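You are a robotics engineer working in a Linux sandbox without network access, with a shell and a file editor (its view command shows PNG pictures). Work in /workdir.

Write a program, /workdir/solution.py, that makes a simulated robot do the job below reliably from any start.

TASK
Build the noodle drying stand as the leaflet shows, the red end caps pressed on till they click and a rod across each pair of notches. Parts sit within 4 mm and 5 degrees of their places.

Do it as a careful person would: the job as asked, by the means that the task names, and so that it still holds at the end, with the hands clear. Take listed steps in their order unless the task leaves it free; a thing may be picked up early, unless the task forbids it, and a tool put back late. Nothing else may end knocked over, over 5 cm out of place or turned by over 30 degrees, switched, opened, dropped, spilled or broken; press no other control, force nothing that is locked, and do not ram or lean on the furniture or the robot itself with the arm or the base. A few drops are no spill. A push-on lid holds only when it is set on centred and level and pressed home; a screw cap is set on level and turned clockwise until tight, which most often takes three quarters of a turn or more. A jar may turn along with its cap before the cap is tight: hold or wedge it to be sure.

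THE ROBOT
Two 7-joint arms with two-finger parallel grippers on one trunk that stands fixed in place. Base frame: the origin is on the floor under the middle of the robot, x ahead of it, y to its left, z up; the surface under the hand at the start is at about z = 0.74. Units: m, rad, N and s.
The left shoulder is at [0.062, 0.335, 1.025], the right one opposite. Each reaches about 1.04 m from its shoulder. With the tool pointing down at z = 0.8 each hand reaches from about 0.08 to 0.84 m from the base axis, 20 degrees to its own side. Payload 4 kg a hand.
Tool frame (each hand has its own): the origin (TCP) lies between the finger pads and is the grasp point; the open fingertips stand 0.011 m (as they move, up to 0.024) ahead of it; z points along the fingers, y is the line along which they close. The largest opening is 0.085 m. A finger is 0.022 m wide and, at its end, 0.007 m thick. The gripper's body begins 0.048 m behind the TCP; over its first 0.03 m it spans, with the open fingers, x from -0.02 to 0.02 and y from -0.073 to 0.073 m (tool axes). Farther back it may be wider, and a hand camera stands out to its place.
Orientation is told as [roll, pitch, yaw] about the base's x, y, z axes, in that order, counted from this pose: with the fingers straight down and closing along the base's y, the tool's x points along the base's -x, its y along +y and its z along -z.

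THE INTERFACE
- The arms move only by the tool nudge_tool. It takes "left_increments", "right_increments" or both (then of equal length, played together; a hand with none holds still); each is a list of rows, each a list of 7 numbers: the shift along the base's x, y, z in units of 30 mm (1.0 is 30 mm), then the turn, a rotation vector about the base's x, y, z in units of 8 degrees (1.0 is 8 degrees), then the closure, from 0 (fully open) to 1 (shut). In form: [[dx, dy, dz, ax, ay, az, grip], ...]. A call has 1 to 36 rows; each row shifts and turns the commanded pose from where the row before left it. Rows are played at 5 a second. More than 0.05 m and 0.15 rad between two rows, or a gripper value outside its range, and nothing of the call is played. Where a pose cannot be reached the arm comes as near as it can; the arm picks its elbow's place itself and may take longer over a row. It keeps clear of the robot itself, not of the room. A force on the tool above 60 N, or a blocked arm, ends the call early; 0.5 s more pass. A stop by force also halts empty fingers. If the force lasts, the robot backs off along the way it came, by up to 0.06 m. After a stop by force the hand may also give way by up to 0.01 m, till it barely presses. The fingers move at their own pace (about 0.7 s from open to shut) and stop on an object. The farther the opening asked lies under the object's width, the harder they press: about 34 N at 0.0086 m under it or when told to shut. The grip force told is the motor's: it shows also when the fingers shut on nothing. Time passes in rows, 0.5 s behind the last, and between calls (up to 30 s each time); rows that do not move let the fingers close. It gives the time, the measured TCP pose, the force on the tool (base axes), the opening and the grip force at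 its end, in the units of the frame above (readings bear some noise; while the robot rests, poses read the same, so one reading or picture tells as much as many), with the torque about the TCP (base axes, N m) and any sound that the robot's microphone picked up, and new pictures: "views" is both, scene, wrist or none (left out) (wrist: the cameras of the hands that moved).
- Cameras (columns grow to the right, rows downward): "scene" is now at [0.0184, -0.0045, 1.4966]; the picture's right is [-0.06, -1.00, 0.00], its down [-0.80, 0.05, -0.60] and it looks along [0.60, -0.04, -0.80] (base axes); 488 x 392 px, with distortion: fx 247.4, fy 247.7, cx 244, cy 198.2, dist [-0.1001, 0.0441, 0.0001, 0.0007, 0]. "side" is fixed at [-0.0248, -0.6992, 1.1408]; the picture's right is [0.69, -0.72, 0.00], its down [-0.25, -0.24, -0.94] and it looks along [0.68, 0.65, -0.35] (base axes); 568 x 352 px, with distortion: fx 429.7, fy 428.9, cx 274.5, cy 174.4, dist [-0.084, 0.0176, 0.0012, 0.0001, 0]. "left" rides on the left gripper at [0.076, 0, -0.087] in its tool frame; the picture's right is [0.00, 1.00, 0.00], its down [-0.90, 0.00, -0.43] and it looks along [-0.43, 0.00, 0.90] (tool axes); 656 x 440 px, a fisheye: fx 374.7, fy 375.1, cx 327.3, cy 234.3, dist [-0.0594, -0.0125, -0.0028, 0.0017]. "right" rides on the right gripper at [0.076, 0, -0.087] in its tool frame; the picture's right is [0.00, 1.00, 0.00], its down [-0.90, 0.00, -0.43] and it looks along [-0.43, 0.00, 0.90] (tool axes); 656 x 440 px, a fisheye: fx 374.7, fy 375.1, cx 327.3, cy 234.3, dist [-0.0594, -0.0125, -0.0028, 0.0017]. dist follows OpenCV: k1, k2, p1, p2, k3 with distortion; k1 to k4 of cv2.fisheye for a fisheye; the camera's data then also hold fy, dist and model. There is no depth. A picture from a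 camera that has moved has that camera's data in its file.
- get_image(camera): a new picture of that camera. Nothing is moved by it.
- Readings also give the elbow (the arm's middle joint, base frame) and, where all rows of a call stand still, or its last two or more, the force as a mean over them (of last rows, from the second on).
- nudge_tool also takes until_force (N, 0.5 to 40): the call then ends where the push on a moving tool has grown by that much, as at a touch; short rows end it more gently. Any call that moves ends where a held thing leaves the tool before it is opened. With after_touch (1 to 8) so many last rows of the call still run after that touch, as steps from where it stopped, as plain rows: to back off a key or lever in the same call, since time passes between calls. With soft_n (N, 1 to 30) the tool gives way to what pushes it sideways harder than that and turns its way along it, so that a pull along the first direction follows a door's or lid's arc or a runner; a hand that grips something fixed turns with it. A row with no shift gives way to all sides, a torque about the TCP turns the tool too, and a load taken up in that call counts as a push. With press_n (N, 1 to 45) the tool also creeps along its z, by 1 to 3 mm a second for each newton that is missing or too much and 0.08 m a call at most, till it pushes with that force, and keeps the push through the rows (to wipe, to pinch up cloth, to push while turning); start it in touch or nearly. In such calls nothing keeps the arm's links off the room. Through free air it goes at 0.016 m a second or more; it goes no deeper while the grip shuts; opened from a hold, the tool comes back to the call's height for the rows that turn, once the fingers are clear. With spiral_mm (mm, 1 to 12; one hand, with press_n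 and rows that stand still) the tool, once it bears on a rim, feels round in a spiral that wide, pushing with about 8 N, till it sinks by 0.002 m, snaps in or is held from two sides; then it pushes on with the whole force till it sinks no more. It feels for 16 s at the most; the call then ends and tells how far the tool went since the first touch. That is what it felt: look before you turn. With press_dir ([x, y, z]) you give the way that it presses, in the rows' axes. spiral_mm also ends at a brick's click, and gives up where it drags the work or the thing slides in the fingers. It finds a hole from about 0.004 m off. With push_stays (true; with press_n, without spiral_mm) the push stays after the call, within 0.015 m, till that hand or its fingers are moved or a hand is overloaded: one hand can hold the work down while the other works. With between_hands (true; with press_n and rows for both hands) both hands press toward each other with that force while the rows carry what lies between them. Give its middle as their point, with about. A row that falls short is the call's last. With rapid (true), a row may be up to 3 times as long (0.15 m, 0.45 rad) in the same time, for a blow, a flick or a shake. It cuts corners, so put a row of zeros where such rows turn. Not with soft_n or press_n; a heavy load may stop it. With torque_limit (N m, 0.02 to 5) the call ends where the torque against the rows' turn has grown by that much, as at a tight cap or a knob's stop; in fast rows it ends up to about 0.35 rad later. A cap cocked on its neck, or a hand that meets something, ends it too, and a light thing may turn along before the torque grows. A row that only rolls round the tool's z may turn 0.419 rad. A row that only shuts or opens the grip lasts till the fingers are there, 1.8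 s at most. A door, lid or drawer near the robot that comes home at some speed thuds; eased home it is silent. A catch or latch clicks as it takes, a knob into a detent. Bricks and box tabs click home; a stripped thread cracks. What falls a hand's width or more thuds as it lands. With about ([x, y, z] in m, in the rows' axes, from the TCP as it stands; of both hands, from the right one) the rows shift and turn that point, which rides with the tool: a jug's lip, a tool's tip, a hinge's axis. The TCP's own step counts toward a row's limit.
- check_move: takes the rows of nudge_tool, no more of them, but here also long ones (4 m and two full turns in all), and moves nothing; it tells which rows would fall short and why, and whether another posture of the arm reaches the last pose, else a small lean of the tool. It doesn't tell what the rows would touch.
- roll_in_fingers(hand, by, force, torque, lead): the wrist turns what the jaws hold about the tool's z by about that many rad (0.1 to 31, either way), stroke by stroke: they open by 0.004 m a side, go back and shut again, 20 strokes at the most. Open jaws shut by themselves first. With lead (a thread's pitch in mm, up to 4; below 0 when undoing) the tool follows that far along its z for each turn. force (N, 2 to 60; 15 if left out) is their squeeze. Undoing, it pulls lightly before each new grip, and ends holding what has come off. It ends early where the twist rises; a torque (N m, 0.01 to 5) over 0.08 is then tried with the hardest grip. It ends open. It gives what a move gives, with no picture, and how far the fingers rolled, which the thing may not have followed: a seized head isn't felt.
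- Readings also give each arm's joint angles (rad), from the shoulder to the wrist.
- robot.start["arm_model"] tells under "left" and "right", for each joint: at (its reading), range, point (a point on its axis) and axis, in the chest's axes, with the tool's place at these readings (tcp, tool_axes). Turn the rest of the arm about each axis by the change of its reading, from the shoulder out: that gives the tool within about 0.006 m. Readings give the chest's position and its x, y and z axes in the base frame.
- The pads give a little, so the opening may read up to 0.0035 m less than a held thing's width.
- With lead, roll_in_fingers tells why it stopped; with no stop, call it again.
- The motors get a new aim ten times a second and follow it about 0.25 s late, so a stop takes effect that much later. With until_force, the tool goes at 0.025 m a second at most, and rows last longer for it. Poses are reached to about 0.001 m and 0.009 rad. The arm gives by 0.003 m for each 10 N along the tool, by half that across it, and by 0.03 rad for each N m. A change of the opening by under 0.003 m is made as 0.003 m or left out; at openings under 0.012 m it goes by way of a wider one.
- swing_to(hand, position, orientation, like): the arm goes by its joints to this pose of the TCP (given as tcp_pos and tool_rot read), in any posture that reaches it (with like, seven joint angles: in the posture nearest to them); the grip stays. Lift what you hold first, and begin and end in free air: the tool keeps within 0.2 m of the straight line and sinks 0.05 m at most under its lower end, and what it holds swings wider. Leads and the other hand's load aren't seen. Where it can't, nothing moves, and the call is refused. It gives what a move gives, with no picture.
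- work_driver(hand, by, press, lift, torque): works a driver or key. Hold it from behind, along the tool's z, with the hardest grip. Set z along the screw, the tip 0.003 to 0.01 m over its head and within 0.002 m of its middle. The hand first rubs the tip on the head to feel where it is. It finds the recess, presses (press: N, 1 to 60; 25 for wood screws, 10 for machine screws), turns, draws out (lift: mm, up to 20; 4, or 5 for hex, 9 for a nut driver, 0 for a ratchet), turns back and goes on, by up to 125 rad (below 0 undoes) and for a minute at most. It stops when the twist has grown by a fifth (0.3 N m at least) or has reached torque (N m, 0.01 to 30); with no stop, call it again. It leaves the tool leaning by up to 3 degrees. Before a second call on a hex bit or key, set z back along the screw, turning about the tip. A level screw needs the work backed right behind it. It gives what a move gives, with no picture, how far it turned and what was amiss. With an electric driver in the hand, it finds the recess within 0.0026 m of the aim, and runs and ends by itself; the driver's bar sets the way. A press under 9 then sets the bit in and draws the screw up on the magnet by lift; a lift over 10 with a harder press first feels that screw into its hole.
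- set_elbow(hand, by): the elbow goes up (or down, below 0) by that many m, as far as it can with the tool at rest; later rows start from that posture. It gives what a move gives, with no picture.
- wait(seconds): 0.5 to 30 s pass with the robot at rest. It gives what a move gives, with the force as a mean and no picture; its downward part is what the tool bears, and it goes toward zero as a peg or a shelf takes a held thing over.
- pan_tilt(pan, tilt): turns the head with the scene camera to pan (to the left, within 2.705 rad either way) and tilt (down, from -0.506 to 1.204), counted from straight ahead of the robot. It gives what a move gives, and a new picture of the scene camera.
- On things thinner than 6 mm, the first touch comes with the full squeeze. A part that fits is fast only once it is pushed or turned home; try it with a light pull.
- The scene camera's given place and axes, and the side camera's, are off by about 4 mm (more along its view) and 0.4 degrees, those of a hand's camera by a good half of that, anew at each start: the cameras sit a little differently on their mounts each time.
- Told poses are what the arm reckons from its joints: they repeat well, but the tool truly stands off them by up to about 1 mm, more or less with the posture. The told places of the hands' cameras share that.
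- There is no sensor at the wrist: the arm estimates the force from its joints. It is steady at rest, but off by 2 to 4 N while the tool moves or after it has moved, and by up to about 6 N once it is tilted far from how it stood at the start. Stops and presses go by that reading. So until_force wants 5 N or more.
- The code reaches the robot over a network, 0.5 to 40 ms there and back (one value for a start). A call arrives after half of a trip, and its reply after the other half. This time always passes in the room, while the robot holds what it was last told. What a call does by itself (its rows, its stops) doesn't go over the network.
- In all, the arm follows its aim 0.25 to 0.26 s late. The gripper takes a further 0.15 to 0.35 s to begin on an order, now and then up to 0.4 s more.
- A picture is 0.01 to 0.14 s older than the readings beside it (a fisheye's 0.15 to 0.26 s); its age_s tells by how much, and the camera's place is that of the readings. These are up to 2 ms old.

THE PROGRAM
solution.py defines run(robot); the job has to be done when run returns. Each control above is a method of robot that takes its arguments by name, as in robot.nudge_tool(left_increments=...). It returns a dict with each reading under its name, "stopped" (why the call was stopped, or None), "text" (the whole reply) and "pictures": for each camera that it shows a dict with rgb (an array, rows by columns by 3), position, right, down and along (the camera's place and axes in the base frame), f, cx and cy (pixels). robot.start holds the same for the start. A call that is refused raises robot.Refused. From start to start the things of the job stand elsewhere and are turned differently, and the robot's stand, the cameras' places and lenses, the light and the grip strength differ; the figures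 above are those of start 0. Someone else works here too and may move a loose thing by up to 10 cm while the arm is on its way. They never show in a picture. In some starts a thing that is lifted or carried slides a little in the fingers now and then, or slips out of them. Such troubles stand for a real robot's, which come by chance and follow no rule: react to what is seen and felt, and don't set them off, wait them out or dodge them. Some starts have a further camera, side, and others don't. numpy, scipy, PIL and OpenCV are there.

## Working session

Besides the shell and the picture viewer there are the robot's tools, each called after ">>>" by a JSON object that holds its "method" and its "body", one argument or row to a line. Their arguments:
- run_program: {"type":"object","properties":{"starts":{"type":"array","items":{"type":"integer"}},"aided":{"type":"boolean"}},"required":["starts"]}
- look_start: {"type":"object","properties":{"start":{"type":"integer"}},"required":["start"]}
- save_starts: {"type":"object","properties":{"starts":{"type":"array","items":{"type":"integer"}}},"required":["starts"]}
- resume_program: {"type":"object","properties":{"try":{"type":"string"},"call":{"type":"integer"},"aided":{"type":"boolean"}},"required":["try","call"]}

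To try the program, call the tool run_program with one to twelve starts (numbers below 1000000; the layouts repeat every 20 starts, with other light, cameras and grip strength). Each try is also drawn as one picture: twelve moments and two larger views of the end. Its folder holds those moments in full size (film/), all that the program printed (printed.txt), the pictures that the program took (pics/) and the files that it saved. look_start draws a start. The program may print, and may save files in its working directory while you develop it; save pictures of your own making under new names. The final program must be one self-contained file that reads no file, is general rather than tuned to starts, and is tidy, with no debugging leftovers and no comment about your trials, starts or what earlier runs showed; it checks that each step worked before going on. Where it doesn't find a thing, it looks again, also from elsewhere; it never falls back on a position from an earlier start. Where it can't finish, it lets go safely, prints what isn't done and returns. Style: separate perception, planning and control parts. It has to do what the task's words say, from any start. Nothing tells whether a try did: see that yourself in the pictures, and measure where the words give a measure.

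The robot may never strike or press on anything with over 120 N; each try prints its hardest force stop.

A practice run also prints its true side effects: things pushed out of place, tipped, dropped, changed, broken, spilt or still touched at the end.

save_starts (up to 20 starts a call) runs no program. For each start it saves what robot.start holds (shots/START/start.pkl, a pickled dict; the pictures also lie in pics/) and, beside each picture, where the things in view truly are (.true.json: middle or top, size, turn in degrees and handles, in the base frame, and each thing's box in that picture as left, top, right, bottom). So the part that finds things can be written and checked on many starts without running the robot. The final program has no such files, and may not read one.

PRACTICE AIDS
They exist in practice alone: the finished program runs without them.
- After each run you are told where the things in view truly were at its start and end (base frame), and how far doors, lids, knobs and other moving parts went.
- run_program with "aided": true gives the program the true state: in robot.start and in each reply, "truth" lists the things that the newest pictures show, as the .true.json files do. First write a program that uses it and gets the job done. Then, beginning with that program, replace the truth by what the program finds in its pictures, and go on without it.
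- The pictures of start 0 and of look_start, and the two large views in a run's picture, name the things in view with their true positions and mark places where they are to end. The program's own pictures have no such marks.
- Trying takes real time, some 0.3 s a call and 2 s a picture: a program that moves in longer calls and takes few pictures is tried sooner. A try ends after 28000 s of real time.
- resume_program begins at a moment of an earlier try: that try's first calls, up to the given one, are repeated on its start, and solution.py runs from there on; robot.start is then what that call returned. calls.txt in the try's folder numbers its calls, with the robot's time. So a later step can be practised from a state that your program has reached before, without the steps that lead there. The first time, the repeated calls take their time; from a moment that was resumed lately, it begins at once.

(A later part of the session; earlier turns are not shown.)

```bash
cd /workdir && cat src/5_job.py
```

```text
# =============================================================================
# The job: fill the seats in the leaflet's order, and look anew after any mishap
# =============================================================================

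MOST_MISHAPS, MOST_TRIES = 24, 8        # in all, and over one seat
MOST_LOWERINGS = 4
PRESSES, DRAG_FORCE = (15, 28, 45), 7
COST_STEPS = (1.5, 4, 8, 14, 30)       # easy ways are sought first
PASSING, DETOUR = 1.5, 3                # the costs of handing a part over, and of laying it anew
POST_ASIDE = 0.03

# Views for the left hand, mirrored for the right: (target from the base's middle, lean, yaw, distance).
BASE_VIEWS = [
    ((0, 0), (0, 0), 1.6, 0.40), ((0, 0), (0, -0.5), 1.6, 0.34), ((0, 0), (-0.5, -0.1), 2.4, 0.32),
    ((0, 0), (0, -0.1), 3.1, 0.30), ((0, 0), (0.3, -0.2), 3.6, 0.34),
]
SURVEY_VIEWS = [
    ((0, 0.04), (0, -0.2), 4.7, 0.37), ((0, 0.26), (0, -0.2), 4.7, 0.37), ((-0.15, 0), (0, 0), 3.1, 0.37),
    ((-0.08, 0.27), (0, 0), 3.1, 0.37), ((0.05, 0.28), (-0.2, -0.1), 1.6, 0.37),
]
SEARCH_VIEWS = [
    ((0, 0), (0, -0.7), 3.1, 0.35), ((0, 0.05), (-0.5, 0), 4.7, 0.33), ((-0.15, 0.2), (0, 0), 1.6, 0.35),
    ((0.2, 0.3), (0, -0.3), 1.6, 0.38), ((0.2, 0.3), (0, -0.3), 0.5, 0.38), ((0, 0.45), (0, 0), 1.6, 0.38),
    ((-0.1, 0.45), (0, 0), 3.1, 0.38),
]


class Impasse(Exception):
    """The job cannot be taken any further."""


class Job:
    def __init__(self, robot):
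        self.robot = robot
        self.arms = [Arm(robot, hand) for hand in ("left", "right")]
        self.bench = None
        self.origin = None          # the held part as it lay
        self.detours = 0            # how often parts have been laid anew since a seat was last filled
        self.keep_high = True       # while it is not known what stands where
        self.clicked = set()
        self.shunned = []           # grasps that were tried and came to nothing
        self.bumps = []             # where the fingertips met something unseen

    # ---- getting about ----

    def other(self, arm):
        return self.arms[arm is self.arms[0]]

    def space(self, but=None, more=()):
        if self.keep_high:
            return Space([*(self.bench.bodies() if self.bench else ()), *more], NOMINAL_TABLE + POST_LENGTH)
        return Space([*self.bench.bodies(but), *more], self.bench.table, np.vstack([self.bench.clutter, *self.bumps]))

    def travel(self, arm, goal, alone=True):
        """Take a hand to the goal; if it is to be alone there, the other hand goes home first."""
        other = self.other(arm)
        if alone and other.away:
            self.park(other)
        way = route(arm.posture, goal, self.space(more=other.bodies()), arm.opening, arm.load)
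        if way is None:
            raise Mishap("no free way was found")
        arm.away = True
        arm.move(way)

    def park(self, arm):
        self.travel(arm, arm.home, alone=False)
        if arm.twisted and not arm.load:
            arm.unwind()
        arm.away = False

    # ---- looking ----

    def take_views(self, arm, stations):
        views, base = [], self.bench.stand.pose
        for (x, y), (roll, pitch), yaw, distance in stations:
            stops = viewpoints(base.p + (x, arm.side * y, 0), (arm.side * roll, pitch), arm.side * yaw, distance)
            _, stop = easiest(arm.posture, stops, self.space(), FULL_OPENING, 8)
            if stop:
                self.travel(arm, stop.tool)
                arm.grip(FULL_OPENING)
                views.append(arm.look())
        return views

    def find_bench(self):
        """Find the base roughly, and the leaflet, with the head's camera."""
        for arm in self.arms:
            self.park(arm)
        for pan, tilt in ((0, 0.95), (0.4, 0.95), (-0.4, 0.95), (0, 0.65)):
            view = View(self.robot.pan_tilt(pan=pan, tilt=tilt)["pictures"]["scene"])
            fit = fit_body(Body("base", find_base(view)), [view], (), LYING_FLAT + [0, 0, 0.01, 0, 0, 0])
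            if fit.sides > 0.6:
                self.bench = Bench(Pose([*fit.pose.p[:2], NOMINAL_TABLE + BASE_SIZE[2] / 2], fit.pose.R))
                view.materials = materials(view.rgb, table_colour([view], fit.pose))
                self.bench.leaflet = find_leaflet([view], fit.pose)
                return
        raise Impasse("the base was not found")

    def learn_camera(self, arm):
        """Find how the hand's camera sits and sees colours, from views of the base. Gives the survey's views."""
        close = self.take_views(arm, BASE_VIEWS)
        wide = self.take_views(arm, SURVEY_VIEWS)
        for view in close:
            rough = fit_body(Body("base", find_base(view)), [view], (), LYING_FLAT, reaches=WIDE_REACHES)
            result = calibrate(close + wide, rough.pose) if rough.sides > 0.7 else None
            if result:
                arm.mount, base = result
                arm.table_colour = table_colour(close + wide, base)
                self.bench.stand, self.bench.table = Body("base", base), base.p[2] - BASE_SIZE[2] / 2
                return [arm.develop(view) for view in wide]
        raise Mishap(f"the {arm.hand} hand's camera did not make out the base")

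    def take_stock(self, thorough=False):
        """Look over the whole bench, and from more places if asked to or if a part is not to be seen."""
        self.keep_high = True
        if self.bench is None:
            self.find_bench()
        views = []
        arms = sorted(self.arms, key=lambda arm: not arm.away)
        for arm in arms:
            views += self.learn_camera(arm) if arm.table_colour is None else self.take_views(arm, SURVEY_VIEWS)
        for arm in reversed(arms):
            if not thorough and self.bench.survey(views):
                break
            views += self.take_views(arm, SEARCH_VIEWS)
        else:
            self.bench.survey(views)
        if self.bench.area is None:
            self.bench.note_layout()
        self.clicked &= set(self.bench.stand.filled)
        self.keep_high = False

    def look_again_for_stand(self, arm):
        """The stand is not where it was: find it from higher up."""
        arm.shift(0.1 * UP)
        views = [arm.look()]
        for idle in self.arms if not self.bench.refit_stand(views, search=True) else ():
            if idle is not arm:
                if not self.bench.refit_stand(self.take_views(idle, SURVEY_VIEWS), search=True):
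                    raise Mishap("the stand was lost from sight")

    # ---- fetching ----

    def choose(self, parts, carry, bound):
        """The easiest arm, part and grasp. carry(arm, part, posture, load, bound) tells the cost of what follows."""
        pairs = list(itertools.product(self.arms, parts if bound > 0 else ()))
        pairs.sort(key=lambda pair: np.linalg.norm(pair[1].pose.p - pair[0].home.p))
        choice = None
        for arm, part in pairs:
            change = 0.7 * (not arm.away) + 6 * max(-arm.side * part.pose.p[1] - 0.05, 0)
            cost, stop = plan_fetch(arm.posture, part, self.space(part), self.bench.floor_under(part),
                                    self.shunned, bound - change, functools.partial(carry, arm, part))
            if stop:
                bound, choice = cost + change - 0.3, (arm, part, stop)
        return choice

    def carry_to(self, goals_for):
        """The costing, for choose, of carrying a part to one of its goals."""
        goals_for, space = functools.lru_cache(None)(goals_for), functools.lru_cache(None)(self.space)
        return lambda _, part, posture, load, bound: plan_release(posture, load, goals_for(part), space(part), bound)[0]

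    def grasp(self, arm, part, stop, holder=None):
        """Look at the part from close by and close the fingers on it. Gives the part as it was seen."""
        kind, others = part.kind, self.bench.bodies(part) + (holder.bodies()[:1] if holder else [])
        arm.grip(OPENING[kind])
        self.travel(arm, stop.entry, alone=not holder)
        near = STANDOFF * unit(stop.way_out)
        arm.way_back = [stop.way_out - near]
        if np.linalg.norm(arm.way_back[0]) > 0.001:
            arm.go(stop.tool.shifted(near))
        fit = fit_body(part, [arm.look()], solids_of(others), *(HELD_OUT, stop.tool.R) if holder else ())
        if not fit.good or misfit(fit.body, part)[0] > 0.008:
            self.bench.phantoms.append(part)
            raise Mishap(f"a {kind} is not where it was")
        self.shunned.append(stop.tool)
        grasp = fit.pose @ part.pose.inverse() @ stop.tool
        arm.go(grasp.shifted(0.6 * near))
        arm.way_back = [stop.way_out]
        if arm.feel(grasp) > 0.003:
            self.bumps.append(arm.tool.map(fingertips(arm.opening, fingertip(arm.opening) + 0.003)))
            raise Mishap(f"the fingers met something on their way to a {kind}")
        arm.grip(0.0)
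        if not -0.0045 < arm.width - THICKNESS[kind] < 0.003:
            arm.grip(OPENING[kind])
            raise Mishap(f"the fingers did not close on a {kind}")
        arm.load = in_hand(fit.body, arm.tool)
        return fit.body

    def pick(self, arm, part, stop):
        """Grasp a part and lift it free."""
        self.origin = self.grasp(arm, part, stop)
        self.bench.loose.remove(part)
        if arm.feel(arm.tool.shifted(first_lift(part)), LIFT_FORCE) > 0.006:
            arm.let_go(stop.way_out)
            raise Mishap(f"a {part.kind} does not come free")
        arm.way_back = [stop.way_out * (0.3 if stop.way_out[2] > 0.99 * STANDOFF and is_upright(part) else 1)]
        arm.back_out()
        self.shunned.pop()

    def hand_over(self, giver, handover):
        """Pass the held part to the other hand, which takes it as it has to sit. Gives that hand's arm."""
        taker = self.other(giver)
        offer, take = handover.plan(giver.posture, giver.side, giver.load)
        if offer is None:
            raise Mishap(f"a {giver.load.kind} cannot be passed on as it is held")
        self.travel(giver, offer.tool)
        self.grasp(taker, giver.load.at(offer.tool @ giver.load.pose), take, giver)
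        taker.way_back = []
        giver.let_go(offer.way_out)
        return taker

    def set_down(self, arm, goals):
        """Lay the held part down at one of the goals."""
        _, stop = plan_release(arm.posture, arm.load, goals, self.space())
        if stop is None:
            raise Mishap(f"no place was found to lay a {arm.load.kind} down")
        self.travel(arm, stop.tool.shifted(0.035 * UP))
        arm.way_back = [0.035 * UP]
        arm.feel(stop.tool.shifted(-0.001 * UP))
        arm.let_go(stop.way_out)

    def resting_places(self, part):
        return resting_places(part, self.space(part), self.bench.area)

    def lay_anew(self, parts, bound):
        """Lay one of the parts down where it can be grasped better. Tells whether that was tried."""
        choice = self.choose(parts, self.carry_to(self.resting_places), bound)
        if choice:
            goals = self.resting_places(choice[1])
            self.pick(*choice)
            self.set_down(choice[0], goals)
        return bool(choice)

    def plan_touch(self, stops, space, opening):
        """The arm and the stop with which one of the stops is reached most easily."""
        plans = [(*easiest(arm.posture, stops, space, opening), arm) for arm in self.arms]
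        _, stop, arm = min(plans, key=lambda plan: plan[0] + 2 * (not plan[2].away))
        return arm, stop

    def drag(self, part):
        """Slide a part under the fingertips to where there is room to grasp it. Tells whether that was tried."""
        space, opening = self.space(part), STRADDLE[part.kind]
        holds = [stop for stop in straddles(part) if space.crowding(stop.tool, stop.shifts(), opening) < np.inf]
        for shift in ways_to_room(part, space, self.bench.floor_under(part), self.bench.area)[:8] if holds else ():
            stops = [stop for stop in holds
                     if space.crowding(stop.tool, [shift / 2, shift, *shift + stop.shifts()], opening) < np.inf]
            arm, stop = self.plan_touch(stops, space, opening)
            if stop:
                arm.grip(opening)
                self.travel(arm, stop.entry)
                arm.way_back = [0.008 * UP, stop.way_out]
                arm.go(stop.tool.shifted(0.008 * UP))
                arm.feel(stop.tool.shifted(-0.004 * UP))
                arm.press(DRAG_FORCE, shift)
                arm.back_out()
                return True
        return False

    # ---- placing ----

    def goals(self, seats, present=None):
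        """(cost, pose) of the ways to fill one of the seats; any but the first costs a little."""
        return [(float(seat != seats[0]), pose)
                for seat in seats for pose in alike(self.bench.stand.seated(seat), present)]

    def plan_seating(self, arm, seats, staying=False):
        """The seat and the stop for the held part; if it is staying, the hand should not turn without need."""
        goals = self.goals(seats, arm.tool @ arm.load.pose if staying else None)
        _, stop = plan_release(arm.posture, arm.load, goals, self.space(), staying=staying)
        if stop is None:
            raise Mishap(f"the {arm.load.kind} cannot be brought to its seat as it is held")
        place = (stop.tool @ arm.load.pose).p
        return min(seats, key=lambda seat: np.linalg.norm(self.bench.stand.seated(seat).pose.p - place)), stop

    def line_up(self, arm, seat, stop):
        """Hold the part just over its seat, as both are seen. Gives the stop for seating it.

        A post is held a little aside, so that its foot and its hole are seen apart.
        """
        height = (SINKING[seat[0]] + HOVER) * UP
        aside = POST_ASIDE * unit(self.bench.stand.pose.p - self.bench.stand.seated(seat).pose.p) * (1, 1, 0)
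        if seat[0] == "post" and self.space().crowding(stop.tool.shifted(height + aside), [], arm.width) < 1:
            height = height + aside
        for _ in range(5):
            hover = stop.tool.shifted(height)
            if (pose_gaps(arm.tool, hover) < (0.035, 0.2)).all():
                arm.go(hover)
            else:
                self.travel(arm, hover)
            view = arm.look()
            held = fit_load(arm.load, view)
            if held.sides > 0.6:
                arm.load = held.body.at(view.tool.inverse() @ held.pose)
            seen = self.bench.refit_stand([view], held.body.solids())
            if not seen:
                self.look_again_for_stand(arm)
            _, stop = self.plan_seating(arm, [seat], seen)
            if seen and (pose_gaps(hover, stop.tool.shifted(height)) < (0.005, 0.04)).all():
                return stop
        raise Mishap(f"the {seat[0]} could not be lined up with its seat")

    def lower(self, arm, stop):
        """Lower the part till it touches, and tell whether it has sunk into its seat."""
        kind = arm.load.kind
        has_foot = kind in ("post", "cap")
        foot = arm.load.pose.map(-LENGTH[kind] / 2 * UP * has_foot)

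        def to_go():
            return stop.tool.map(foot) - arm.tool.map(foot)

        def has_sunk():
            return -to_go()[2] < min(0.5 * SINKING[kind], 0.005)

        arm.go(stop.tool.shifted((SINKING[kind] + 0.006) * UP))
        arm.way_back = [(SINKING[kind] + HOVER) * UP]
        start, end = arm.tool.shifted(to_go() * (1, 1, 0)), arm.tool.shifted(to_go() - 0.002 * UP)
        arm.play([start] + sweep(start, end, stride=FEELING_STRIDE), until_force=TOUCH_FORCE)
        if has_foot and not has_sunk():
            arm.seek_hole()
        return has_sunk()

    def place(self, arm, seats):
        """Put the held part into one of the seats."""
        kind = arm.load.kind
        seat, stop = self.plan_seating(arm, seats)
        arm.clicked = False
        for _ in range(MOST_LOWERINGS):
            stop = self.line_up(arm, seat, stop)
            if self.lower(arm, stop):
                break
            arm.way_back = []
            arm.go(stop.tool.shifted((SINKING[kind] + HOVER) * UP))
        else:
            raise Mishap(f"a {kind} does not go into its seat")
        self.bench.stand, self.detours, self.bumps = self.bench.stand.including(seat), 0, []
        arm.let_go(stop.way_out)
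        if arm.clicked and kind == "cap":
            self.clicked.add(seat)
        view = arm.look()
        self.bench.refit_stand([view])
        if not self.bench.check_seat(seat, [view]):
            raise Mishap(f"a {kind} is not seen to sit right")

    def press_home(self, seat):
        """Press a cap with the shut fingertips till it clicks."""
        top = self.bench.stand.seated(seat).pose.p + (CAP_LENGTH / 2 + 0.006) * UP
        leans = [np.zeros(3)] + [0.25 * heading(spin) for spin in SPINS[::3]]
        axes = [tool_axes(lean, spin) for lean in leans for spin in SPINS[::2]]
        stops = [Stop(Pose(top - fingertip(0) * R[:, 2], R), way_out=0.015 * UP) for R in axes]
        arm, stop = self.plan_touch(stops, self.space(), 0.0)
        if stop is None:
            raise Impasse("a cap cannot be reached for pressing")
        arm.grip(0.0)
        self.travel(arm, stop.entry)
        arm.go(stop.tool)
        arm.clicked, arm.way_back = False, [0.03 * UP]
        arm.feel(stop.tool.shifted(-0.008 * UP))
        for force in PRESSES:
            if not arm.clicked:
                arm.press(force)
        arm.back_out()
        if not arm.clicked:
            raise Mishap("a cap did not click")
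        self.clicked.add(seat)

    # ---- the whole ----

    def open_seats(self):
        filled = self.bench.stand.filled if self.bench else ()
        return [seat for seat in ORDER if seat not in filled or seat[0] == "cap" and seat not in self.clicked]

    def fill(self, seat):
        """Take the next step for this seat or a like one, by the easiest way that the parts allow."""
        if seat in self.bench.stand.filled:
            return self.press_home(seat)
        for arm in self.arms:
            if arm.away and arm.twisted:
                self.park(arm)
        kind = seat[0]
        seats = [seat for seat in ORDER if seat[0] == kind and seat not in self.bench.stand.filled]
        parts = [part for part in self.bench.loose if part.kind == kind]
        goals = self.goals(seats)

        @functools.lru_cache(None)
        def handover(giver):
            return Handover(kind, self.other(giver).posture, goals, self.space())

        def pass_on(giver, _part, _posture, load, _bound):
            return np.inf if kind == "cap" else handover(giver).cost(load)

        for group, bound in itertools.product((list(filter(self.bench.is_in_the_way, parts)), parts), COST_STEPS):
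            choice = self.choose(group, self.carry_to(lambda part: goals), bound)
            if choice:
                self.pick(*choice)
                return self.place(choice[0], seats)
            choice = self.choose(group, pass_on, bound - PASSING)
            if choice:
                self.pick(*choice)
                return self.place(self.hand_over(choice[0], handover(choice[0])), seats)
            spare = bound - DETOUR * (1 + self.detours)
            if (self.lay_anew(group, spare - 2 * DETOUR * (kind != "cap"))
                    or spare > DETOUR and any(map(self.drag, group))):
                self.detours += 1
                return self.take_stock()
        raise Mishap(f"no {kind} was found that can be grasped")

    def free_hands(self):
        """Back the hands out, and have them lay down what they hold."""
        for arm in sorted(self.arms, key=lambda arm: bool(arm.load)):
            if arm.opening == 0 and not arm.load:
                arm.rest(1.5)
            arm.back_out()
            if arm.load:
                self.keep_high = False
                self.set_down(arm, [(-1, self.origin.pose)] + self.resting_places(self.origin))

    def build(self):
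        """Work till a look over the whole stand shows every seat filled."""
        setbacks = []
        for _ in range(MOST_MISHAPS):
            try:
                self.free_hands()
                self.take_stock(thorough=setbacks.count(self.open_seats()) % 3 == 2)
                if not self.open_seats():
                    return
                while self.open_seats():
                    self.fill(self.open_seats()[0])
            except Mishap as mishap:
                print(f"Looking again: {mishap}.")
                setbacks.append(self.open_seats())
                if setbacks.count(setbacks[-1]) > MOST_TRIES:
                    break
        raise Impasse("too many things went wrong")

    def withdraw(self):
        """Leave with empty hands, well clear of the stand."""
        for attempt in range(5):
            try:
                for arm in self.arms:
                    if arm.load and attempt > 1:
                        arm.feel(arm.tool.shifted(-0.3 * UP))
                        arm.let_go(STANDOFF * UP)
                self.free_hands()
                self.keep_high = True
                for arm in self.arms:
                    self.park(arm)
                return
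            except Mishap as mishap:
                print(f"On withdrawing: {mishap}.")


def run(robot):
    job = Job(robot)
    try:
        job.build()
    except Impasse as impasse:
        print(f"Giving up: {impasse}.")
    job.withdraw()
    undone = ", ".join(f"{kind} {number + 1}" for kind, number in job.open_seats())
    print(f"Not done: {undone}." if undone else "The stand is built.")
```

```bash
cd /workdir && grep -n -i -E "mishap|again" runs/024_start523/full.txt | head; cat src/dev.py
```

```text
104: 202.1 c119 PRINT Looking again: a rail is not seen to sit right.
143: 295.3 c162 PRINT Looking again: the fingers met something on their way to a rail.
164: 340.4 c187 PRINT Looking again: no rail was found that can be grasped.
199: 456.2 c238 PRINT Looking again: no rail was found that can be grasped.
220: 513.0 c259 PRINT Looking again: no rail was found that can be grasped.
241: 566.1 c281 PRINT Looking again: no rail was found that can be grasped.
276: 681.0 c334 PRINT Looking again: no rail was found that can be grasped.
297: 734.2 c355 PRINT Looking again: no rail was found that can be grasped.
318: 784.4 c376 PRINT Looking again: no rail was found that can be grasped.
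353: 894.9 c426 PRINT Looking again: no rail was found that can be grasped.


# ======================= DEV WRAPPER (not part of the final program) =======================
import pickle, time, traceback, sys, io, contextlib
LOG, TXT = [], []
class D: truth = {}; t = 0; tag = ''; job = None; n = 0; calls = 0
KIND = {'noodle rod': 'rod', 'notched rail': 'rail', 'post': 'post', 'red end cap': 'cap', 'wooden base': 'base'}
def say(*a): TXT.append('%6.1f c%d ' % (D.t, D.calls) + ' '.join(str(np.round(x, 3).tolist()) if isinstance(x, np.ndarray) else str(x) for x in a))
def mm(v): return np.round(np.asarray(v) * 1e3, 1).tolist()
def terr(b):
    c = [t for t in D.truth.get('now', []) if KIND.get(t['name']) == b.kind]
    if not c: return ''
    t = min(c, key=lambda t: np.linalg.norm(b.pose.p - t['centre']))
    return 'terr %s tilt %s' % (mm(b.pose.p - t['centre']), t['tilt'])
class Spy:
    def __init__(s, r): s.r = r; s.start = r.start; s.Refused = r.Refused
    def __getattr__(s, n):
        def f(**k):
            o = getattr(s.r, n)(**k); D.calls += 1; D.t = o.get('time_s', D.t)
            if o.get('truth'): D.truth['now'] = o['truth']
            x = [l[:150] for l in o['text'].split('\n') if l.startswith('heard') or 'out of reach' in l or 'fell short' in l]
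            if n == 'nudge_tool':
                h = 'left' if 'left_increments' in k else 'right'
                if x or o['stopped'] or 'until_force' in k or 'press_n' in k: say('   ', h, len(k[h + '_increments']), o[h + '_tcp_pos'], 'F', o[h + '_force'], 'w', o[h + '_grip_width'], (o['stopped'] or '')[:70], x or '')
            elif n != 'get_image': say('   ', n, x or '')
            if n in ('get_image', 'pan_tilt'): D.pic = dict(list(o['pictures'].values())[0])
            return o
        return f
def after(owner, name, post=None, pre=None):
    get = (lambda: owner[name]) if isinstance(owner, dict) else (lambda: getattr(owner, name))
    old = get()
    def new(*a, **k):
        if pre: pre(*a, **k)
        t = time.process_time(); r = old(*a, **k)
        if post: post(r, time.process_time() - t, *a, **k)
        return r
    owner.__setitem__(name, new) if isinstance(owner, dict) else setattr(owner, name, new)
def _look(v, dt, arm):
    d = D.pic; d['rgb'] = cv2.imencode('.jpg', d['rgb'], [1, 95])[1]; b = D.job.bench
    pk = lambda x: x and (x.kind, x.pose.p, x.pose.R, x.filled)
    v.idx = len(LOG)
    LOG.append(dict(t='pic', tag=D.tag, cam=arm.hand, pic=d, pose=(v.tool.p, v.tool.R), w=v.opening, truth=D.truth.get('now'), mount=arm.mount, colour=arm.table_colour,
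                    load=pk(arm.load), bodies=[pk(x) for x in b.bodies()], table=b.table, q=arm.posture.joints, views=None))
    say('  look', v.idx, D.tag, arm.hand)
after(Arm, 'look', _look)
def tag(t):
    def f(*a, **k): D.tag = t
    return f
def tl(T): l, y = lean_and_yaw(T.R); return 'at %s lean %s yaw %.1f' % (np.round(T.p, 3).tolist(), np.round(l[:2], 2).tolist(), y)
after(Job, 'take_views', pre=tag('survey'))
after(Job, 'pick', pre=lambda s, arm, part, stop: (tag('pick ' + part.kind)(), say('PICK', arm.hand, part.kind, part.pose.p, part.pose.axis, tl(stop.tool), 'out', stop.way_out, 'q', np.round(arm.posture.joints, 1))))
after(Job, 'choose', lambda r, dt, s, parts, carry, bound: r and say('  choose %.1fs' % dt, bound))
after(Job, 'line_up', lambda r, dt, s, arm, seat, stop: say('  lined up', tl(r.tool)), lambda s, arm, seat, stop: tag('hover %s%d' % seat)())
after(Job, 'lower', lambda r, dt, s, arm, stop: (say('  lower', r, 'off', mm(arm.tool.p - stop.tool.p)), tag('done')()))
after(Job, 'learn_camera', lambda r, dt, s, arm: say('CAM', mm(arm.mount), terr(s.bench.stand)))
after(Job, 'press_home', pre=lambda s, seat: say('PRESS', seat))
after(Job, 'hand_over', lambda r, dt, s, g, h: say('PASSED', g.hand, tl(g.tool), '->', tl(r.tool)), lambda s, g, h: (tag('pass')(), say('PASS', g.hand, mm(g.load.pose.p), g.load.pose.axis)))
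after(Job, 'drag', lambda r, dt, *a: say('DRAGGED', r))
after(Job, 'set_down', pre=lambda s, arm, g: say('SETDOWN', len(g)))
def _load(f, dt, load, v):
    p = v.tool.inverse() @ f.pose
    say('  load %.2f %.2f n%d' % (f.sides, f.ends, f.count), mm(p.p - load.pose.p), 'rot %.1f' % np.degrees(turn_vector(p.R @ load.pose.R.T)[1]), terr(f.body), '%.1fs' % dt)
after(globals(), 'fit_load', _load)
def _fit(f, dt, body, views, *a, **k):
    who = sys._getframe(2).f_code.co_name
    if who in ('grasp', 'check_seat', 'refit_stand') and (len(views) == 1 or f.sides > 0.5 or who == 'refit_stand'):
        say('  %s %s %.2f %.2f n%d' % (who, body.kind, f.sides, f.ends, f.count), mm(f.pose.p - body.pose.p), 'rot %.1f' % np.degrees(pose_gaps(f.pose, body.pose)[1]), terr(f.body) if len(views) == 1 else '')
after(globals(), 'fit_body', _fit)
def _survey(r, dt, b, views):
    say('SURVEY %.1fs' % dt, r, [v.idx for v in views], 'filled', len(b.stand.filled), 'lacking', [b.lacking(k) for k in SEATS], [(p.kind, np.round(p.pose.p, 3).tolist(), round(float(p.pose.axis[2]), 1)) for p in b.loose if p.kind == (D.job.open_seats() or [[0]])[0][0]])
after(Bench, 'survey', _survey)
after(Job, '__init__', lambda r, dt, s, robot: setattr(D, 'job', s))
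_run = run
def run(robot):
    global print
    real = print; out = []
    def print(*a): say('PRINT', *a); out.append(' '.join(a).replace('Looking again: ', ''))
    t = time.process_time()
    try: _run(Spy(robot))
    except Exception: TXT.append(traceback.format_exc()); out.append(traceback.format_exc()[-500:])
    finally:
        pickle.dump(LOG, open('log.pkl', 'wb')); open('full.txt', 'w').write('\n'.join(TXT))
    real(' | '.join(out)[-700:], 'cpu %.0f' % (time.process_time() - t), 'pics', len(LOG))
```

```bash
cd /workdir && cat src/3_planning.py
```

```text
# =============================================================================
# Planning: reach, clearance, grasps, releases, routes and viewpoints
# =============================================================================
# Options are weighed by a cost without unit: 1 is a slight drawback, 5 a last resort.

OPENING = {kind: width + 0.013 for kind, width in THICKNESS.items()}       # of the fingers around a part
FLOOR_GAP = 0.0017          # between a fingertip and what the part lies on
LEAST_GAP, EASY_GAP, TRAVEL_GAP = 0.001, 0.012, 0.018
HOVER = 0.012               # between a held part and its seat's mouth, for the last look
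STANDOFF = 0.05             # between the open hand and its grasp, for the last look
ROW_STRIDE = (0.045, 0.13)
JOINT_COMFORT = np.array([0.4, 0.3, 0.4, 0.5, 0.4, 0.25, 0.4])      # wanted distance from a joint's limit
MEETING_PLACE = np.array([0.46, 0, 1.08])       # where one hand passes a part to the other
LOWEST_VIEW, OVER_THE_STAND, HIGHEST_ROUTE = 0.975, 0.99, 1.2

# How far a part sinks from its first touch to its seat.
SINKING = {"post": HOLE_DEPTH, "rail": PIN_LENGTH, "cap": PIN_LENGTH - RAIL_HEIGHT, "rod": NOTCH_DEPTH}

# Grasps: places along the part (a rod's towards the camera), and how far the fingertips reach past them.
GRASP_PLACES = {
    "post": (0.043, 0.015, -0.015, -0.045, -0.078),
    "rail": (0.0, 0.036, -0.036, 0.072, -0.072, 0.108, -0.108),
    "cap": (0.0,),
    "rod": (0.012, 0.022, 0.032, -0.025, 0.088, -0.088, 0.06, -0.06),
}
GRASP_DEPTHS = {"post": (0.0135, 0.005), "rail": (0.006,), "cap": (0.007, 0.003), "rod": (0.008, 0.005)}
GRASP_TILTS = (0.0, 0.25, -0.25, 0.5, -0.5, 0.8, -0.8, 1.1, -1.1)
GRASP_ROLLS = (0.0, 0.25, -0.25, 0.5, -0.5)
STRADDLE = {"post": 0.008, "rail": 0.0, "cap": 0.011, "rod": 0.006}      # openings for dragging a part
SPINS = np.arange(24) * np.pi / 12


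def sweep(start, goal, laps=0, stride=ROW_STRIDE):
    """The poses on the straight way to the goal, turning about the vertical by so many more laps."""
    (lean, yaw), (goal_lean, goal_yaw) = lean_and_yaw(start.R), lean_and_yaw(goal.R)
    shift, leaning, swing = goal.p - start.p, goal_lean - lean, wrap(goal_yaw - yaw) + 2 * np.pi * laps
    count = int(max(np.linalg.norm(shift) / stride[0], (np.linalg.norm(leaning) + abs(swing)) / stride[1])) + 1
    return [Pose(start.p + t * shift, tool_axes(lean + t * leaning, yaw + t * swing))
            for t in np.arange(1, count + 1) / count]


def pose_error(pose, goal):
    return np.r_[goal.p - pose.p, turn_vector(goal.R @ pose.R.T)]


def pose_gaps(pose, goal):
    """The distance and the angle between two poses."""
    return np.linalg.norm(pose_error(pose, goal).reshape(2, 3), axis=1)


class Chain:
    """An arm's joints, to foresee how it will follow a way."""

    def __init__(self, start, hand):
        model = start["arm_model"][hand]
        chest = Pose(start["chest position"], Rotation.from_matrix(np.transpose(start["chest axes"])).as_matrix())
        self.rest, self.limits = np.array(model["at"]), np.array(model["range"])
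        self.points, self.axes = chest.map(model["point"]), unit(np.array(model["axis"])) @ chest.R.T
        self.tool = chest @ Pose(model["tcp"], Rotation.from_matrix(np.transpose(model["tool_axes"])).as_matrix())

    def forward(self, joints):
        """The tool's pose and its Jacobian."""
        place, axes, points, hinges = np.zeros(3), np.eye(3), [], []
        for point, hinge, R in zip(self.points, self.axes, turn(self.axes * (joints - self.rest)[:, None])):
            points.append(place + axes @ point)
            hinges.append(axes @ hinge)
            axes = axes @ R
            place = points[-1] - axes @ point
        tool = Pose(place, axes) @ self.tool
        return tool, np.hstack([np.cross(hinges, tool.p - points), hinges]).T

    def follow(self, joints, poses):
        """The strain of following the poses with the least motion of the joints, and the joints at the end."""
        worst = 0.0
        for pose in poses + 3 * poses[-1:]:
            tool, jacobian = self.forward(joints)
            error = pose_error(tool, pose)
            joints = joints + jacobian.T @ np.linalg.solve(jacobian @ jacobian.T + 2e-4 * np.eye(6), error)
            spare = np.minimum(joints - self.limits[:, 0], self.limits[:, 1] - joints)
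            if spare[[3, 5, 6]].min() < -0.1:
                return np.inf, joints
            worst = max(worst, 3 * (np.maximum(1 - spare / JOINT_COMFORT, 0) ** 2).sum())
        return (worst if np.abs(error).max() < 0.002 and spare[[3, 5, 6]].min() > 0.03 else np.inf), joints


class Posture:
    """An arm with its tool's pose and its joint angles, as it is or as it will be."""

    def __init__(self, chain, tool, joints):
        self.chain, self.tool, self.joints = chain, tool, np.array(joints)

    def reach(self, goal):
        """The strain of going to the goal the better way round, the laps for that, and the posture there."""
        swing = wrap(lean_and_yaw(goal.R)[1] - lean_and_yaw(self.tool.R)[1])
        best = np.inf, 0, self
        for laps in (0, -1 if swing > 0 else 1):
            detour = 0.06 * abs(swing + 2 * np.pi * laps)
            if detour < best[0]:
                strain, joints = self.chain.follow(self.joints, sweep(self.tool, goal, laps, (0.08, 0.3)))
                if strain + detour < best[0]:
                    best = strain + detour, laps, Posture(self.chain, goal, joints)
        return best


class Space:
    """What a hand and its load have to keep clear of: the table, known bodies and clutter.

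    The hand may come as close to the base's top as to the table.
    """

    def __init__(self, bodies, table=-np.inf, clutter=np.zeros((0, 3))):
        self.table, self.clutter = table, cKDTree(clutter)
        self.pieces, self.bounds = [], []
        for piece in (piece for body in bodies for piece in body.pieces()):
            self.pieces.append(piece.solids())
            corners = [s.pose.p + sign * np.abs(s.pose.R) @ s.half for s in piece.solids() for sign in (1, -1)]
            low, high = np.min(corners, axis=0) - 0.03, np.max(corners, axis=0) + 0.03
            if piece.kind == "base":
                high[2] = piece.pose.p[2] + BASE_SIZE[2] / 2 + LEAST_GAP
            self.bounds.append((low, high))

    def gaps(self, points, margins=0.0):
        """The points' least distance from each body that is near them."""
        margins = np.broadcast_to(margins, len(points))
        lowest, highest = points.min(0), points.max(0)
        gaps = [np.inf]
        for solids, (low, high) in zip(self.pieces, self.bounds):
            if (low < highest).all() and (high > lowest).all():
                near = ((points > low) & (points < high)).all(1)
                if near.any():
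                    gaps.append(min((solid.distance(points[near]) - margins[near]).min() for solid in solids))
        return np.array(gaps)

    def clutter_gap(self, points):
        low = points[points[:, 2] < self.table + CLUTTER_HEIGHT + 0.03]
        return self.clutter.query(low, distance_upper_bound=0.03)[0].min(initial=np.inf)

    def crowding(self, tool, shifts, opening):
        """The cost of having the hand at this pose and at these shifts from it."""
        points, margins = hand_points(millimetres(opening))
        points = tool.map(points)
        if points[:, 2].min() < self.table + LEAST_GAP or self.gaps(points, margins).min() < LEAST_GAP:
            return np.inf
        points = np.vstack([points] + [points + shift for shift in shifts])
        gaps = self.gaps(points, np.tile(margins, len(shifts) + 1))
        if gaps.min() < LEAST_GAP:
            return np.inf
        tightness = np.maximum(1 - np.r_[gaps, self.clutter_gap(points)] / EASY_GAP, 0)
        return (3 * tightness ** 2 + 6 * tightness ** 8).sum()

    def lets_pass(self, tool, opening, load):
        """Whether the hand and its load (a body in the tool's frame, or None) can travel through this pose."""
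        points, margins = hand_points(millimetres(opening))
        if load:
            carried = load.pose.map(part_points(load.kind))
            points, margins = np.vstack([points, carried]), np.r_[margins, np.zeros(len(carried))]
        points = tool.map(points)
        height = points[:, 2].min() - max(self.table, NOMINAL_TABLE + BASE_SIZE[2])
        return min(height, self.clutter_gap(points), self.gaps(points, margins).min()) > TRAVEL_GAP


def route(posture, goal, space, opening, load):
    """The way to the goal: up to the lowest height at which it is free, across, and down."""
    start, laps = posture.tool, posture.reach(goal)[1]
    for rise in np.arange(0, HIGHEST_ROUTE - min(start.p[2], goal.p[2]), 0.015):
        height = min(start.p[2], goal.p[2]) + rise
        first, last = (pose.shifted(max(height - pose.p[2], 0) * UP) for pose in (start, goal))
        across = sweep(first, last, laps)
        if all(space.lets_pass(pose, opening, load) for pose in [last, first] + across[:-1]):
            break
    else:
        return None
    pause = [first] if height > start.p[2] else []
    return sweep(start, first) + pause + across + (sweep(last, last) + sweep(last, goal)) * int(height > goal.p[2])


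class Stop:
    """A pose for the tool, the shift by which it backs out of there, and what choosing it costs."""

    def __init__(self, tool, cost=0.0, way_out=None):
        self.tool = tool
        self.way_out = STANDOFF * along_pads(tool.R[:, 1]) if way_out is None else way_out
        self.cost = cost + 2 * np.arccos(np.clip(-tool.axis[2], -1, 1)) ** 2

    @property
    def entry(self):
        return self.tool.shifted(self.way_out)

    @property
    def overhead(self):
        """The entry, raised to where a load passes over the stand."""
        return self.entry.shifted(max(OVER_THE_STAND - self.entry.p[2], 0) * UP)

    def shifts(self):
        """Shifts from the stop along the way out, and on upward."""
        count = int(np.ceil(np.linalg.norm(self.way_out) / 0.026))
        out = np.outer(np.arange(1, count + 1) / count, self.way_out)
        return np.vstack([out, self.way_out + np.outer((0.04, 0.09, 0.15), UP)])


def along_pads(closing):
    """The steepest direction in the plane of the pads."""
    return unit(UP - closing * closing[2])


def easiest(posture, stops, space, opening, bound=np.inf, onward=None):
    """The cost of the stop that is cheapest with crowding and strain, and that stop (None: none under bound).

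    onward(stop, posture there, bound) tells the cost of what has to follow.
    """
    best = None
    for stop in sorted(stops, key=lambda stop: stop.cost):
        cost = stop.cost
        if cost >= bound:
            break
        cost += space.crowding(stop.tool, stop.shifts(), opening)
        if cost >= bound:
            continue
        strain, _, there = posture.reach(stop.tool)
        cost += strain
        if cost < bound:
            cost += 0.5 * there.reach(stop.overhead)[0] + (onward(stop, there, bound - cost) if onward else 0)
        if cost < bound:
            bound, best = cost, stop
    return (bound if best else np.inf), best


def round_closing_lines(part):
    axis = part.pose.axis
    if is_upright(part):
        return [unit(np.cross(axis, heading(spin))) for spin in SPINS[::2]]
    return [turn(roll * axis) @ unit(np.cross(axis, s * UP)) for s in (1, -1) for roll in GRASP_ROLLS]


def closing_lines(part):
    """The directions along which the fingers may close on a part."""
    if part.kind == "rail":
        return [s * line for line in part.pose.R.T[:2] if abs(line[2]) < 0.75 for s in (1, -1)]
    return round_closing_lines(part)


def grasp_axes(closing, tilt):
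    """The tool's axes with the fingers as steep as they can be on that line, then tilted about it."""
    ahead = turn(tilt * closing) @ -along_pads(closing)
    return np.column_stack([np.cross(closing, ahead), closing, ahead])


def fingertips(opening, reach):
    """The corners of the fingertips in the tool's frame."""
    return np.array([(x, s * y, reach) for x in both(FINGER_WIDTH) for s in (1, -1)
                     for y in (opening / 2, opening / 2 + 0.007)])


def grasps(part, floor):
    """Every grasp of a part that keeps the fingertips over the floor and has enough of it between the pads."""
    kind, axis = part.kind, part.pose.axis
    tip = fingertip(THICKNESS[kind])
    tips = fingertips(OPENING[kind], tip)
    for closing, tilt in itertools.product(closing_lines(part), GRASP_TILTS):
        axes, up = grasp_axes(closing, tilt), along_pads(closing)
        ahead = axes[:, 2]
        across = np.cross(closing, axis)
        across = across if across @ ahead > 0 else -across
        for (i, place), (j, depth) in itertools.product(enumerate(GRASP_PLACES[kind]), enumerate(GRASP_DEPTHS[kind])):
            point = part.pose.p + axis * (place * np.sign(axes[:, 0] @ axis) if kind == "rod" else place)
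            tool = Pose(point - (tip - depth) * ahead, axes)
            tool = tool.shifted(up * max(floor + FLOOR_GAP - tool.map(tips)[:, 2].min(), 0) / up[2])
            bite = ((tool.map(tips) - point) @ across).max()
            if bite > 0.0035:
                cost = 0.4 * (i + j + (tilt != 0)) + max(1 - bite / 0.007, 0)
                yield Stop(tool, cost)
                if abs(tilt) > 0.4:
                    yield Stop(tool, cost + 1, -0.15 * ahead)


def in_hand(part, tool):
    """The part in the tool's frame, as the closing pads leave it: in the middle and square to them."""
    pose = tool.inverse() @ part.pose
    axis = unit(pose.axis * (1, 0, 1))
    x = np.cross(Y, axis)
    if part.kind == "rail":
        x = max((x, -x, Y, -Y), key=lambda way: way @ pose.R[:, 0])
    return Body(part.kind, Pose(pose.p * (1, 0, 1), axes_along(axis, x)))


def alike(part, present=None):
    """The poses in which a part is as good as in its own; a round one's spins count from its present pose."""
    flips = (0, np.pi) if part.kind in ("rail", "rod") else (0,)
    if part.kind == "rail":
        return [part.pose.spun(flip * X) for flip in flips]
    x = (present or part.pose).R[:, 0]
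    ways = [Pose(part.pose.p, axes_along(part.pose.spun(flip * X).axis, x)) for flip in flips]
    return [way.spun(spin * UP) for way in ways for spin in SPINS]


def releases(goals, load, tool=None):
    """The stops at which the load is at one of the (cost, pose) goals; turning from the tool's pose costs."""
    stops = []
    for cost, pose in goals:
        there = pose @ load.pose.inverse()
        if there.axis[2] < 0.1 and abs(there.R[2, 1]) < 0.9:
            stops.append(Stop(there, cost + (min(3 * pose_gaps(tool, there)[1], 1) if tool else 0)))
    return stops


def first_lift(part):
    """How far a part has to rise to be free of a hole or a pin."""
    return (0.008 + SINKING[part.kind] * (part.kind == "post" and is_upright(part) or part.pose.p[2] > 0.87)) * UP


def plan_release(posture, load, goals, space, bound=np.inf, staying=False):
    """The cost and the stop of the easiest way to hold the load at one of the goals."""
    stops = releases(goals, load, posture.tool if staying else None)
    return easiest(posture, stops, space, OPENING[load.kind], bound)


def plan_fetch(posture, part, space, floor, shunned, bound, carry):
    """The cost and the stop of the best grasp of a part. carry(posture, load, bound) tells the cost of the rest."""
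    opening, itself = OPENING[part.kind], Space([part])
    points = part.pose.map(part_points(part.kind)) + first_lift(part)

    def onward(stop, there, bound):
        hand, margins = hand_points(millimetres(opening))
        way = [*np.outer(np.linspace(0, 1, 8), stop.way_out), *stop.way_out + np.outer(np.arange(10), 0.018 * UP)]
        if (itself.gaps(stop.tool.map(hand), margins).min() < 0.002
                or space.gaps(np.vstack([points + shift for shift in way])).min() < -0.0025):
            return np.inf
        return carry(there, in_hand(part, stop.tool), bound)

    stops = list(grasps(part, floor))
    for stop in stops:
        stop.cost += 2 * sum((pose_gaps(stop.tool, pose) < (0.02, 0.2)).all() for pose in shunned)
    return easiest(posture, stops, space, opening, bound, onward)


class Handover:
    """Ways to pass a part of a kind to a hand (taker: its posture) that is to bring it to one of the goals."""

    def __init__(self, kind, taker, goals, space):
        self.taker, self.space, self.opening = taker, space, OPENING[kind]
        self.grasps = []            # (cost, the taker's pose in the part's frame)
        part = Body(kind, SEATS[kind][0])
        for stop in grasps(part, -np.inf):
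            if stop.cost < 1.5 and abs(stop.tool.R[:, 1] @ part.pose.R[:, 1]) > 0.999:
                cost = stop.cost + plan_release(taker, in_hand(part, stop.tool), goals, space, 4)[0]
                spins = () if cost == np.inf else (0,) if kind == "rail" else SPINS[::3]
                self.grasps += [(cost, part.pose.spun(spin * UP).inverse() @ stop.tool) for spin in spins]
        self.grasps.sort(key=lambda grasp: grasp[0])

    def options(self, load):
        """(cost, pose in the giver's frame) of the first few grasps that the giver's hold leaves room for."""
        held = Space([Body("hand", Pose()), load])
        tools = ((cost, load.pose @ grasp) for cost, grasp in self.grasps)
        costed = ((cost + held.crowding(tool, np.outer((-0.03, -0.06), tool.axis), self.opening), tool)
                  for cost, tool in tools if tool.axis[2] < 0.6)
        return list(itertools.islice((option for option in costed if option[0] < np.inf), 12))

    def cost(self, load):
        return min((cost for cost, _ in self.options(load)), default=np.inf)

    def plan(self, giver, side, load):
        """The stop at which the giver, on that side, holds its load out, and the stop at which it is taken."""
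        answers = {}
        for (cost, grasp), forward, dip, roll in itertools.product(
                self.options(load), (0, 0.4, 0.8), (0, 0.4, 0.8), SPINS[::2]):
            ahead = np.cos(dip) * heading(side * (forward - np.pi / 2)) - np.sin(dip) * UP
            axes = axes_along(ahead) @ turn(roll * UP)
            tool = Pose(MEETING_PLACE - axes @ load.pose.p, axes)
            take = tool @ grasp
            if (take.axis * (1, side, -1) > (-0.4, -0.1, -0.1)).all():
                answer = Stop(take, cost, -2 * STANDOFF * take.axis)
                answers[Stop(tool, answer.cost, -1.5 * STANDOFF * ahead)] = answer

        def onward(offer, *_):
            answer, held = answers[offer], Space([Body("hand", offer.tool), load.at(offer.tool @ load.pose)])
            if not self.space.lets_pass(offer.tool, self.opening, load):
                return np.inf
            return (self.taker.reach(answer.tool)[0] + self.space.crowding(answer.tool, answer.shifts(), self.opening)
                    + held.crowding(answer.entry, np.outer((0.03, 0.07, 0.12), UP), self.opening))

        offer = easiest(giver, answers, self.space, self.opening, np.inf, onward)[1]
        return offer, answers.get(offer)


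def resting_places(part, space, area):
    """(cost, pose) of free places in the area near a part, at which it can be laid down to be grasped anew.

    A cap had best stand. A lying cap or post is grasped best with its top towards the nearer arm.
    """
    def free(points, gap):
        inside = (area.find_simplex(points[:, :2]) >= 0).all()
        return inside and min(space.gaps(points).min(), space.clutter_gap(points)) > gap

    kind = part.kind
    grid = Plan(part.pose.p, 0.5, 0.025).points(space.table + THICKNESS[kind] / 2).reshape(-1, 3)
    spots = [spot for spot in grid[np.argsort(np.linalg.norm(grid - part.pose.p, axis=1))] if free(spot[None], 0.029)]
    standing, lying = {"cap": (0, 5), "post": (6, 2)}.get(kind, (np.inf, 0))
    ways = [(standing, axes_along(UP, heading(spin))) for spin in SPINS[::3] if standing < np.inf]
    for spin, roll in itertools.product(SPINS[::3], (0,) if kind == "rail" else (0, np.pi)):
        facing = heading(spin) @ heading(np.sign(part.pose.p[1]) * 2.1)
        ways.append((lying - min(lying, 2) * facing, axes_along(heading(spin)) @ turn(roll * UP)))
    goals = []
    for cost, R in ways:
        poses = (Pose((*spot[:2], space.table - (part_points(kind) @ R[2]).min()), R) for spot in spots)
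        roomy = (pose for pose in poses if free(pose.map(part_points(kind)), 0.018))
        goals += [(cost + 250 * drop, pose.shifted(drop * UP))
                  for pose in itertools.islice(roomy, 0, 13, 6) for drop in (0, 0.002, 0.004)]
    return goals


def straddles(part):
    """Stops at which the fingertips, nearly shut, bear on top of a part."""
    tips = fingertips(STRADDLE[part.kind], fingertip(0))
    lying = not is_upright(part)
    lines = [(0, line) for line in round_closing_lines(part)] + [(2, s * part.pose.axis) for s in (1, -1) if lying]
    stops = []
    for (cost, closing), tilt in itertools.product(lines, GRASP_TILTS):
        axes, up = grasp_axes(closing, tilt), along_pads(closing)
        heights = tips @ axes.T @ up
        bearing = axes @ tips[heights < heights.min() + 0.002].mean(0)
        for place in (0, 0.2, -0.2, 0.35, -0.35) if lying else (0,):
            top = part.pose.map(place * LENGTH[part.kind] * UP) + 0.45 * THICKNESS[part.kind] * up
            for way_out in (0.04 * up, 0.01 * up - 0.15 * axes[:, 2])[:1 + (abs(tilt) > 0.4)]:
                stops.append(Stop(Pose(top - bearing, axes), cost + 5 * abs(place), way_out))
    return stops


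def ways_to_room(part, space, floor, area):
    """The level shifts after which a part is clearly easier to grasp than it is, the best first."""
    points, opening = part.pose.map(part_points(part.kind)), OPENING[part.kind]
    stops = sorted(grasps(part, floor), key=lambda stop: stop.cost)

    def awkwardness(shift, bound):
        for stop in itertools.takewhile(lambda stop: stop.cost < bound, stops):
            bound = min(bound, stop.cost + space.crowding(stop.tool.shifted(shift), stop.shifts(), opening))
        return bound

    ways, bound = [], min(awkwardness(0 * UP, 8) - 1, 3)
    for spin, distance in itertools.product(SPINS, (0.03, 0.055, 0.08, 0.11)):
        shift = distance * heading(spin)
        swept = np.vstack([points + t * shift for t in np.linspace(0.1, 1, 10)])
        if (space.gaps(swept).min() > -0.0015 and space.clutter_gap(swept) > 0.5 * min(space.clutter_gap(points), 0.008)
                and (area.find_simplex(points[:, :2] + shift[:2]) >= 0).mean() > 0.6):
            cost = awkwardness(shift, bound)
            if cost < bound:
                ways.append((cost + 10 * distance, shift))
    return [shift for _, shift in sorted(ways, key=lambda way: way[0])]


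def viewpoints(target, lean, yaw, distance):
    """Stops from which the hand's camera sees the target, near to a wanted lean and yaw."""
    aim = CAMERA_PLACE + distance * CAMERA_AIM
    stops = []
    for dx, dy, swing in itertools.product(np.linspace(-0.6, 0.6, 9), np.linspace(-0.6, 0.6, 9), (0, 0.5, -0.5)):
        axes = tool_axes(np.array([lean[0] + dx, lean[1] + dy, 0]), yaw + swing)
        tool = Pose(target - axes @ aim, axes)
        stops.append(Stop(tool.shifted(tool.axis * max(LOWEST_VIEW - tool.p[2], 0) / tool.axis[2]), 0, 0.001 * UP))
        stops[-1].cost = 5 * (dx * dx + dy * dy) + abs(swing)
    return stops
```

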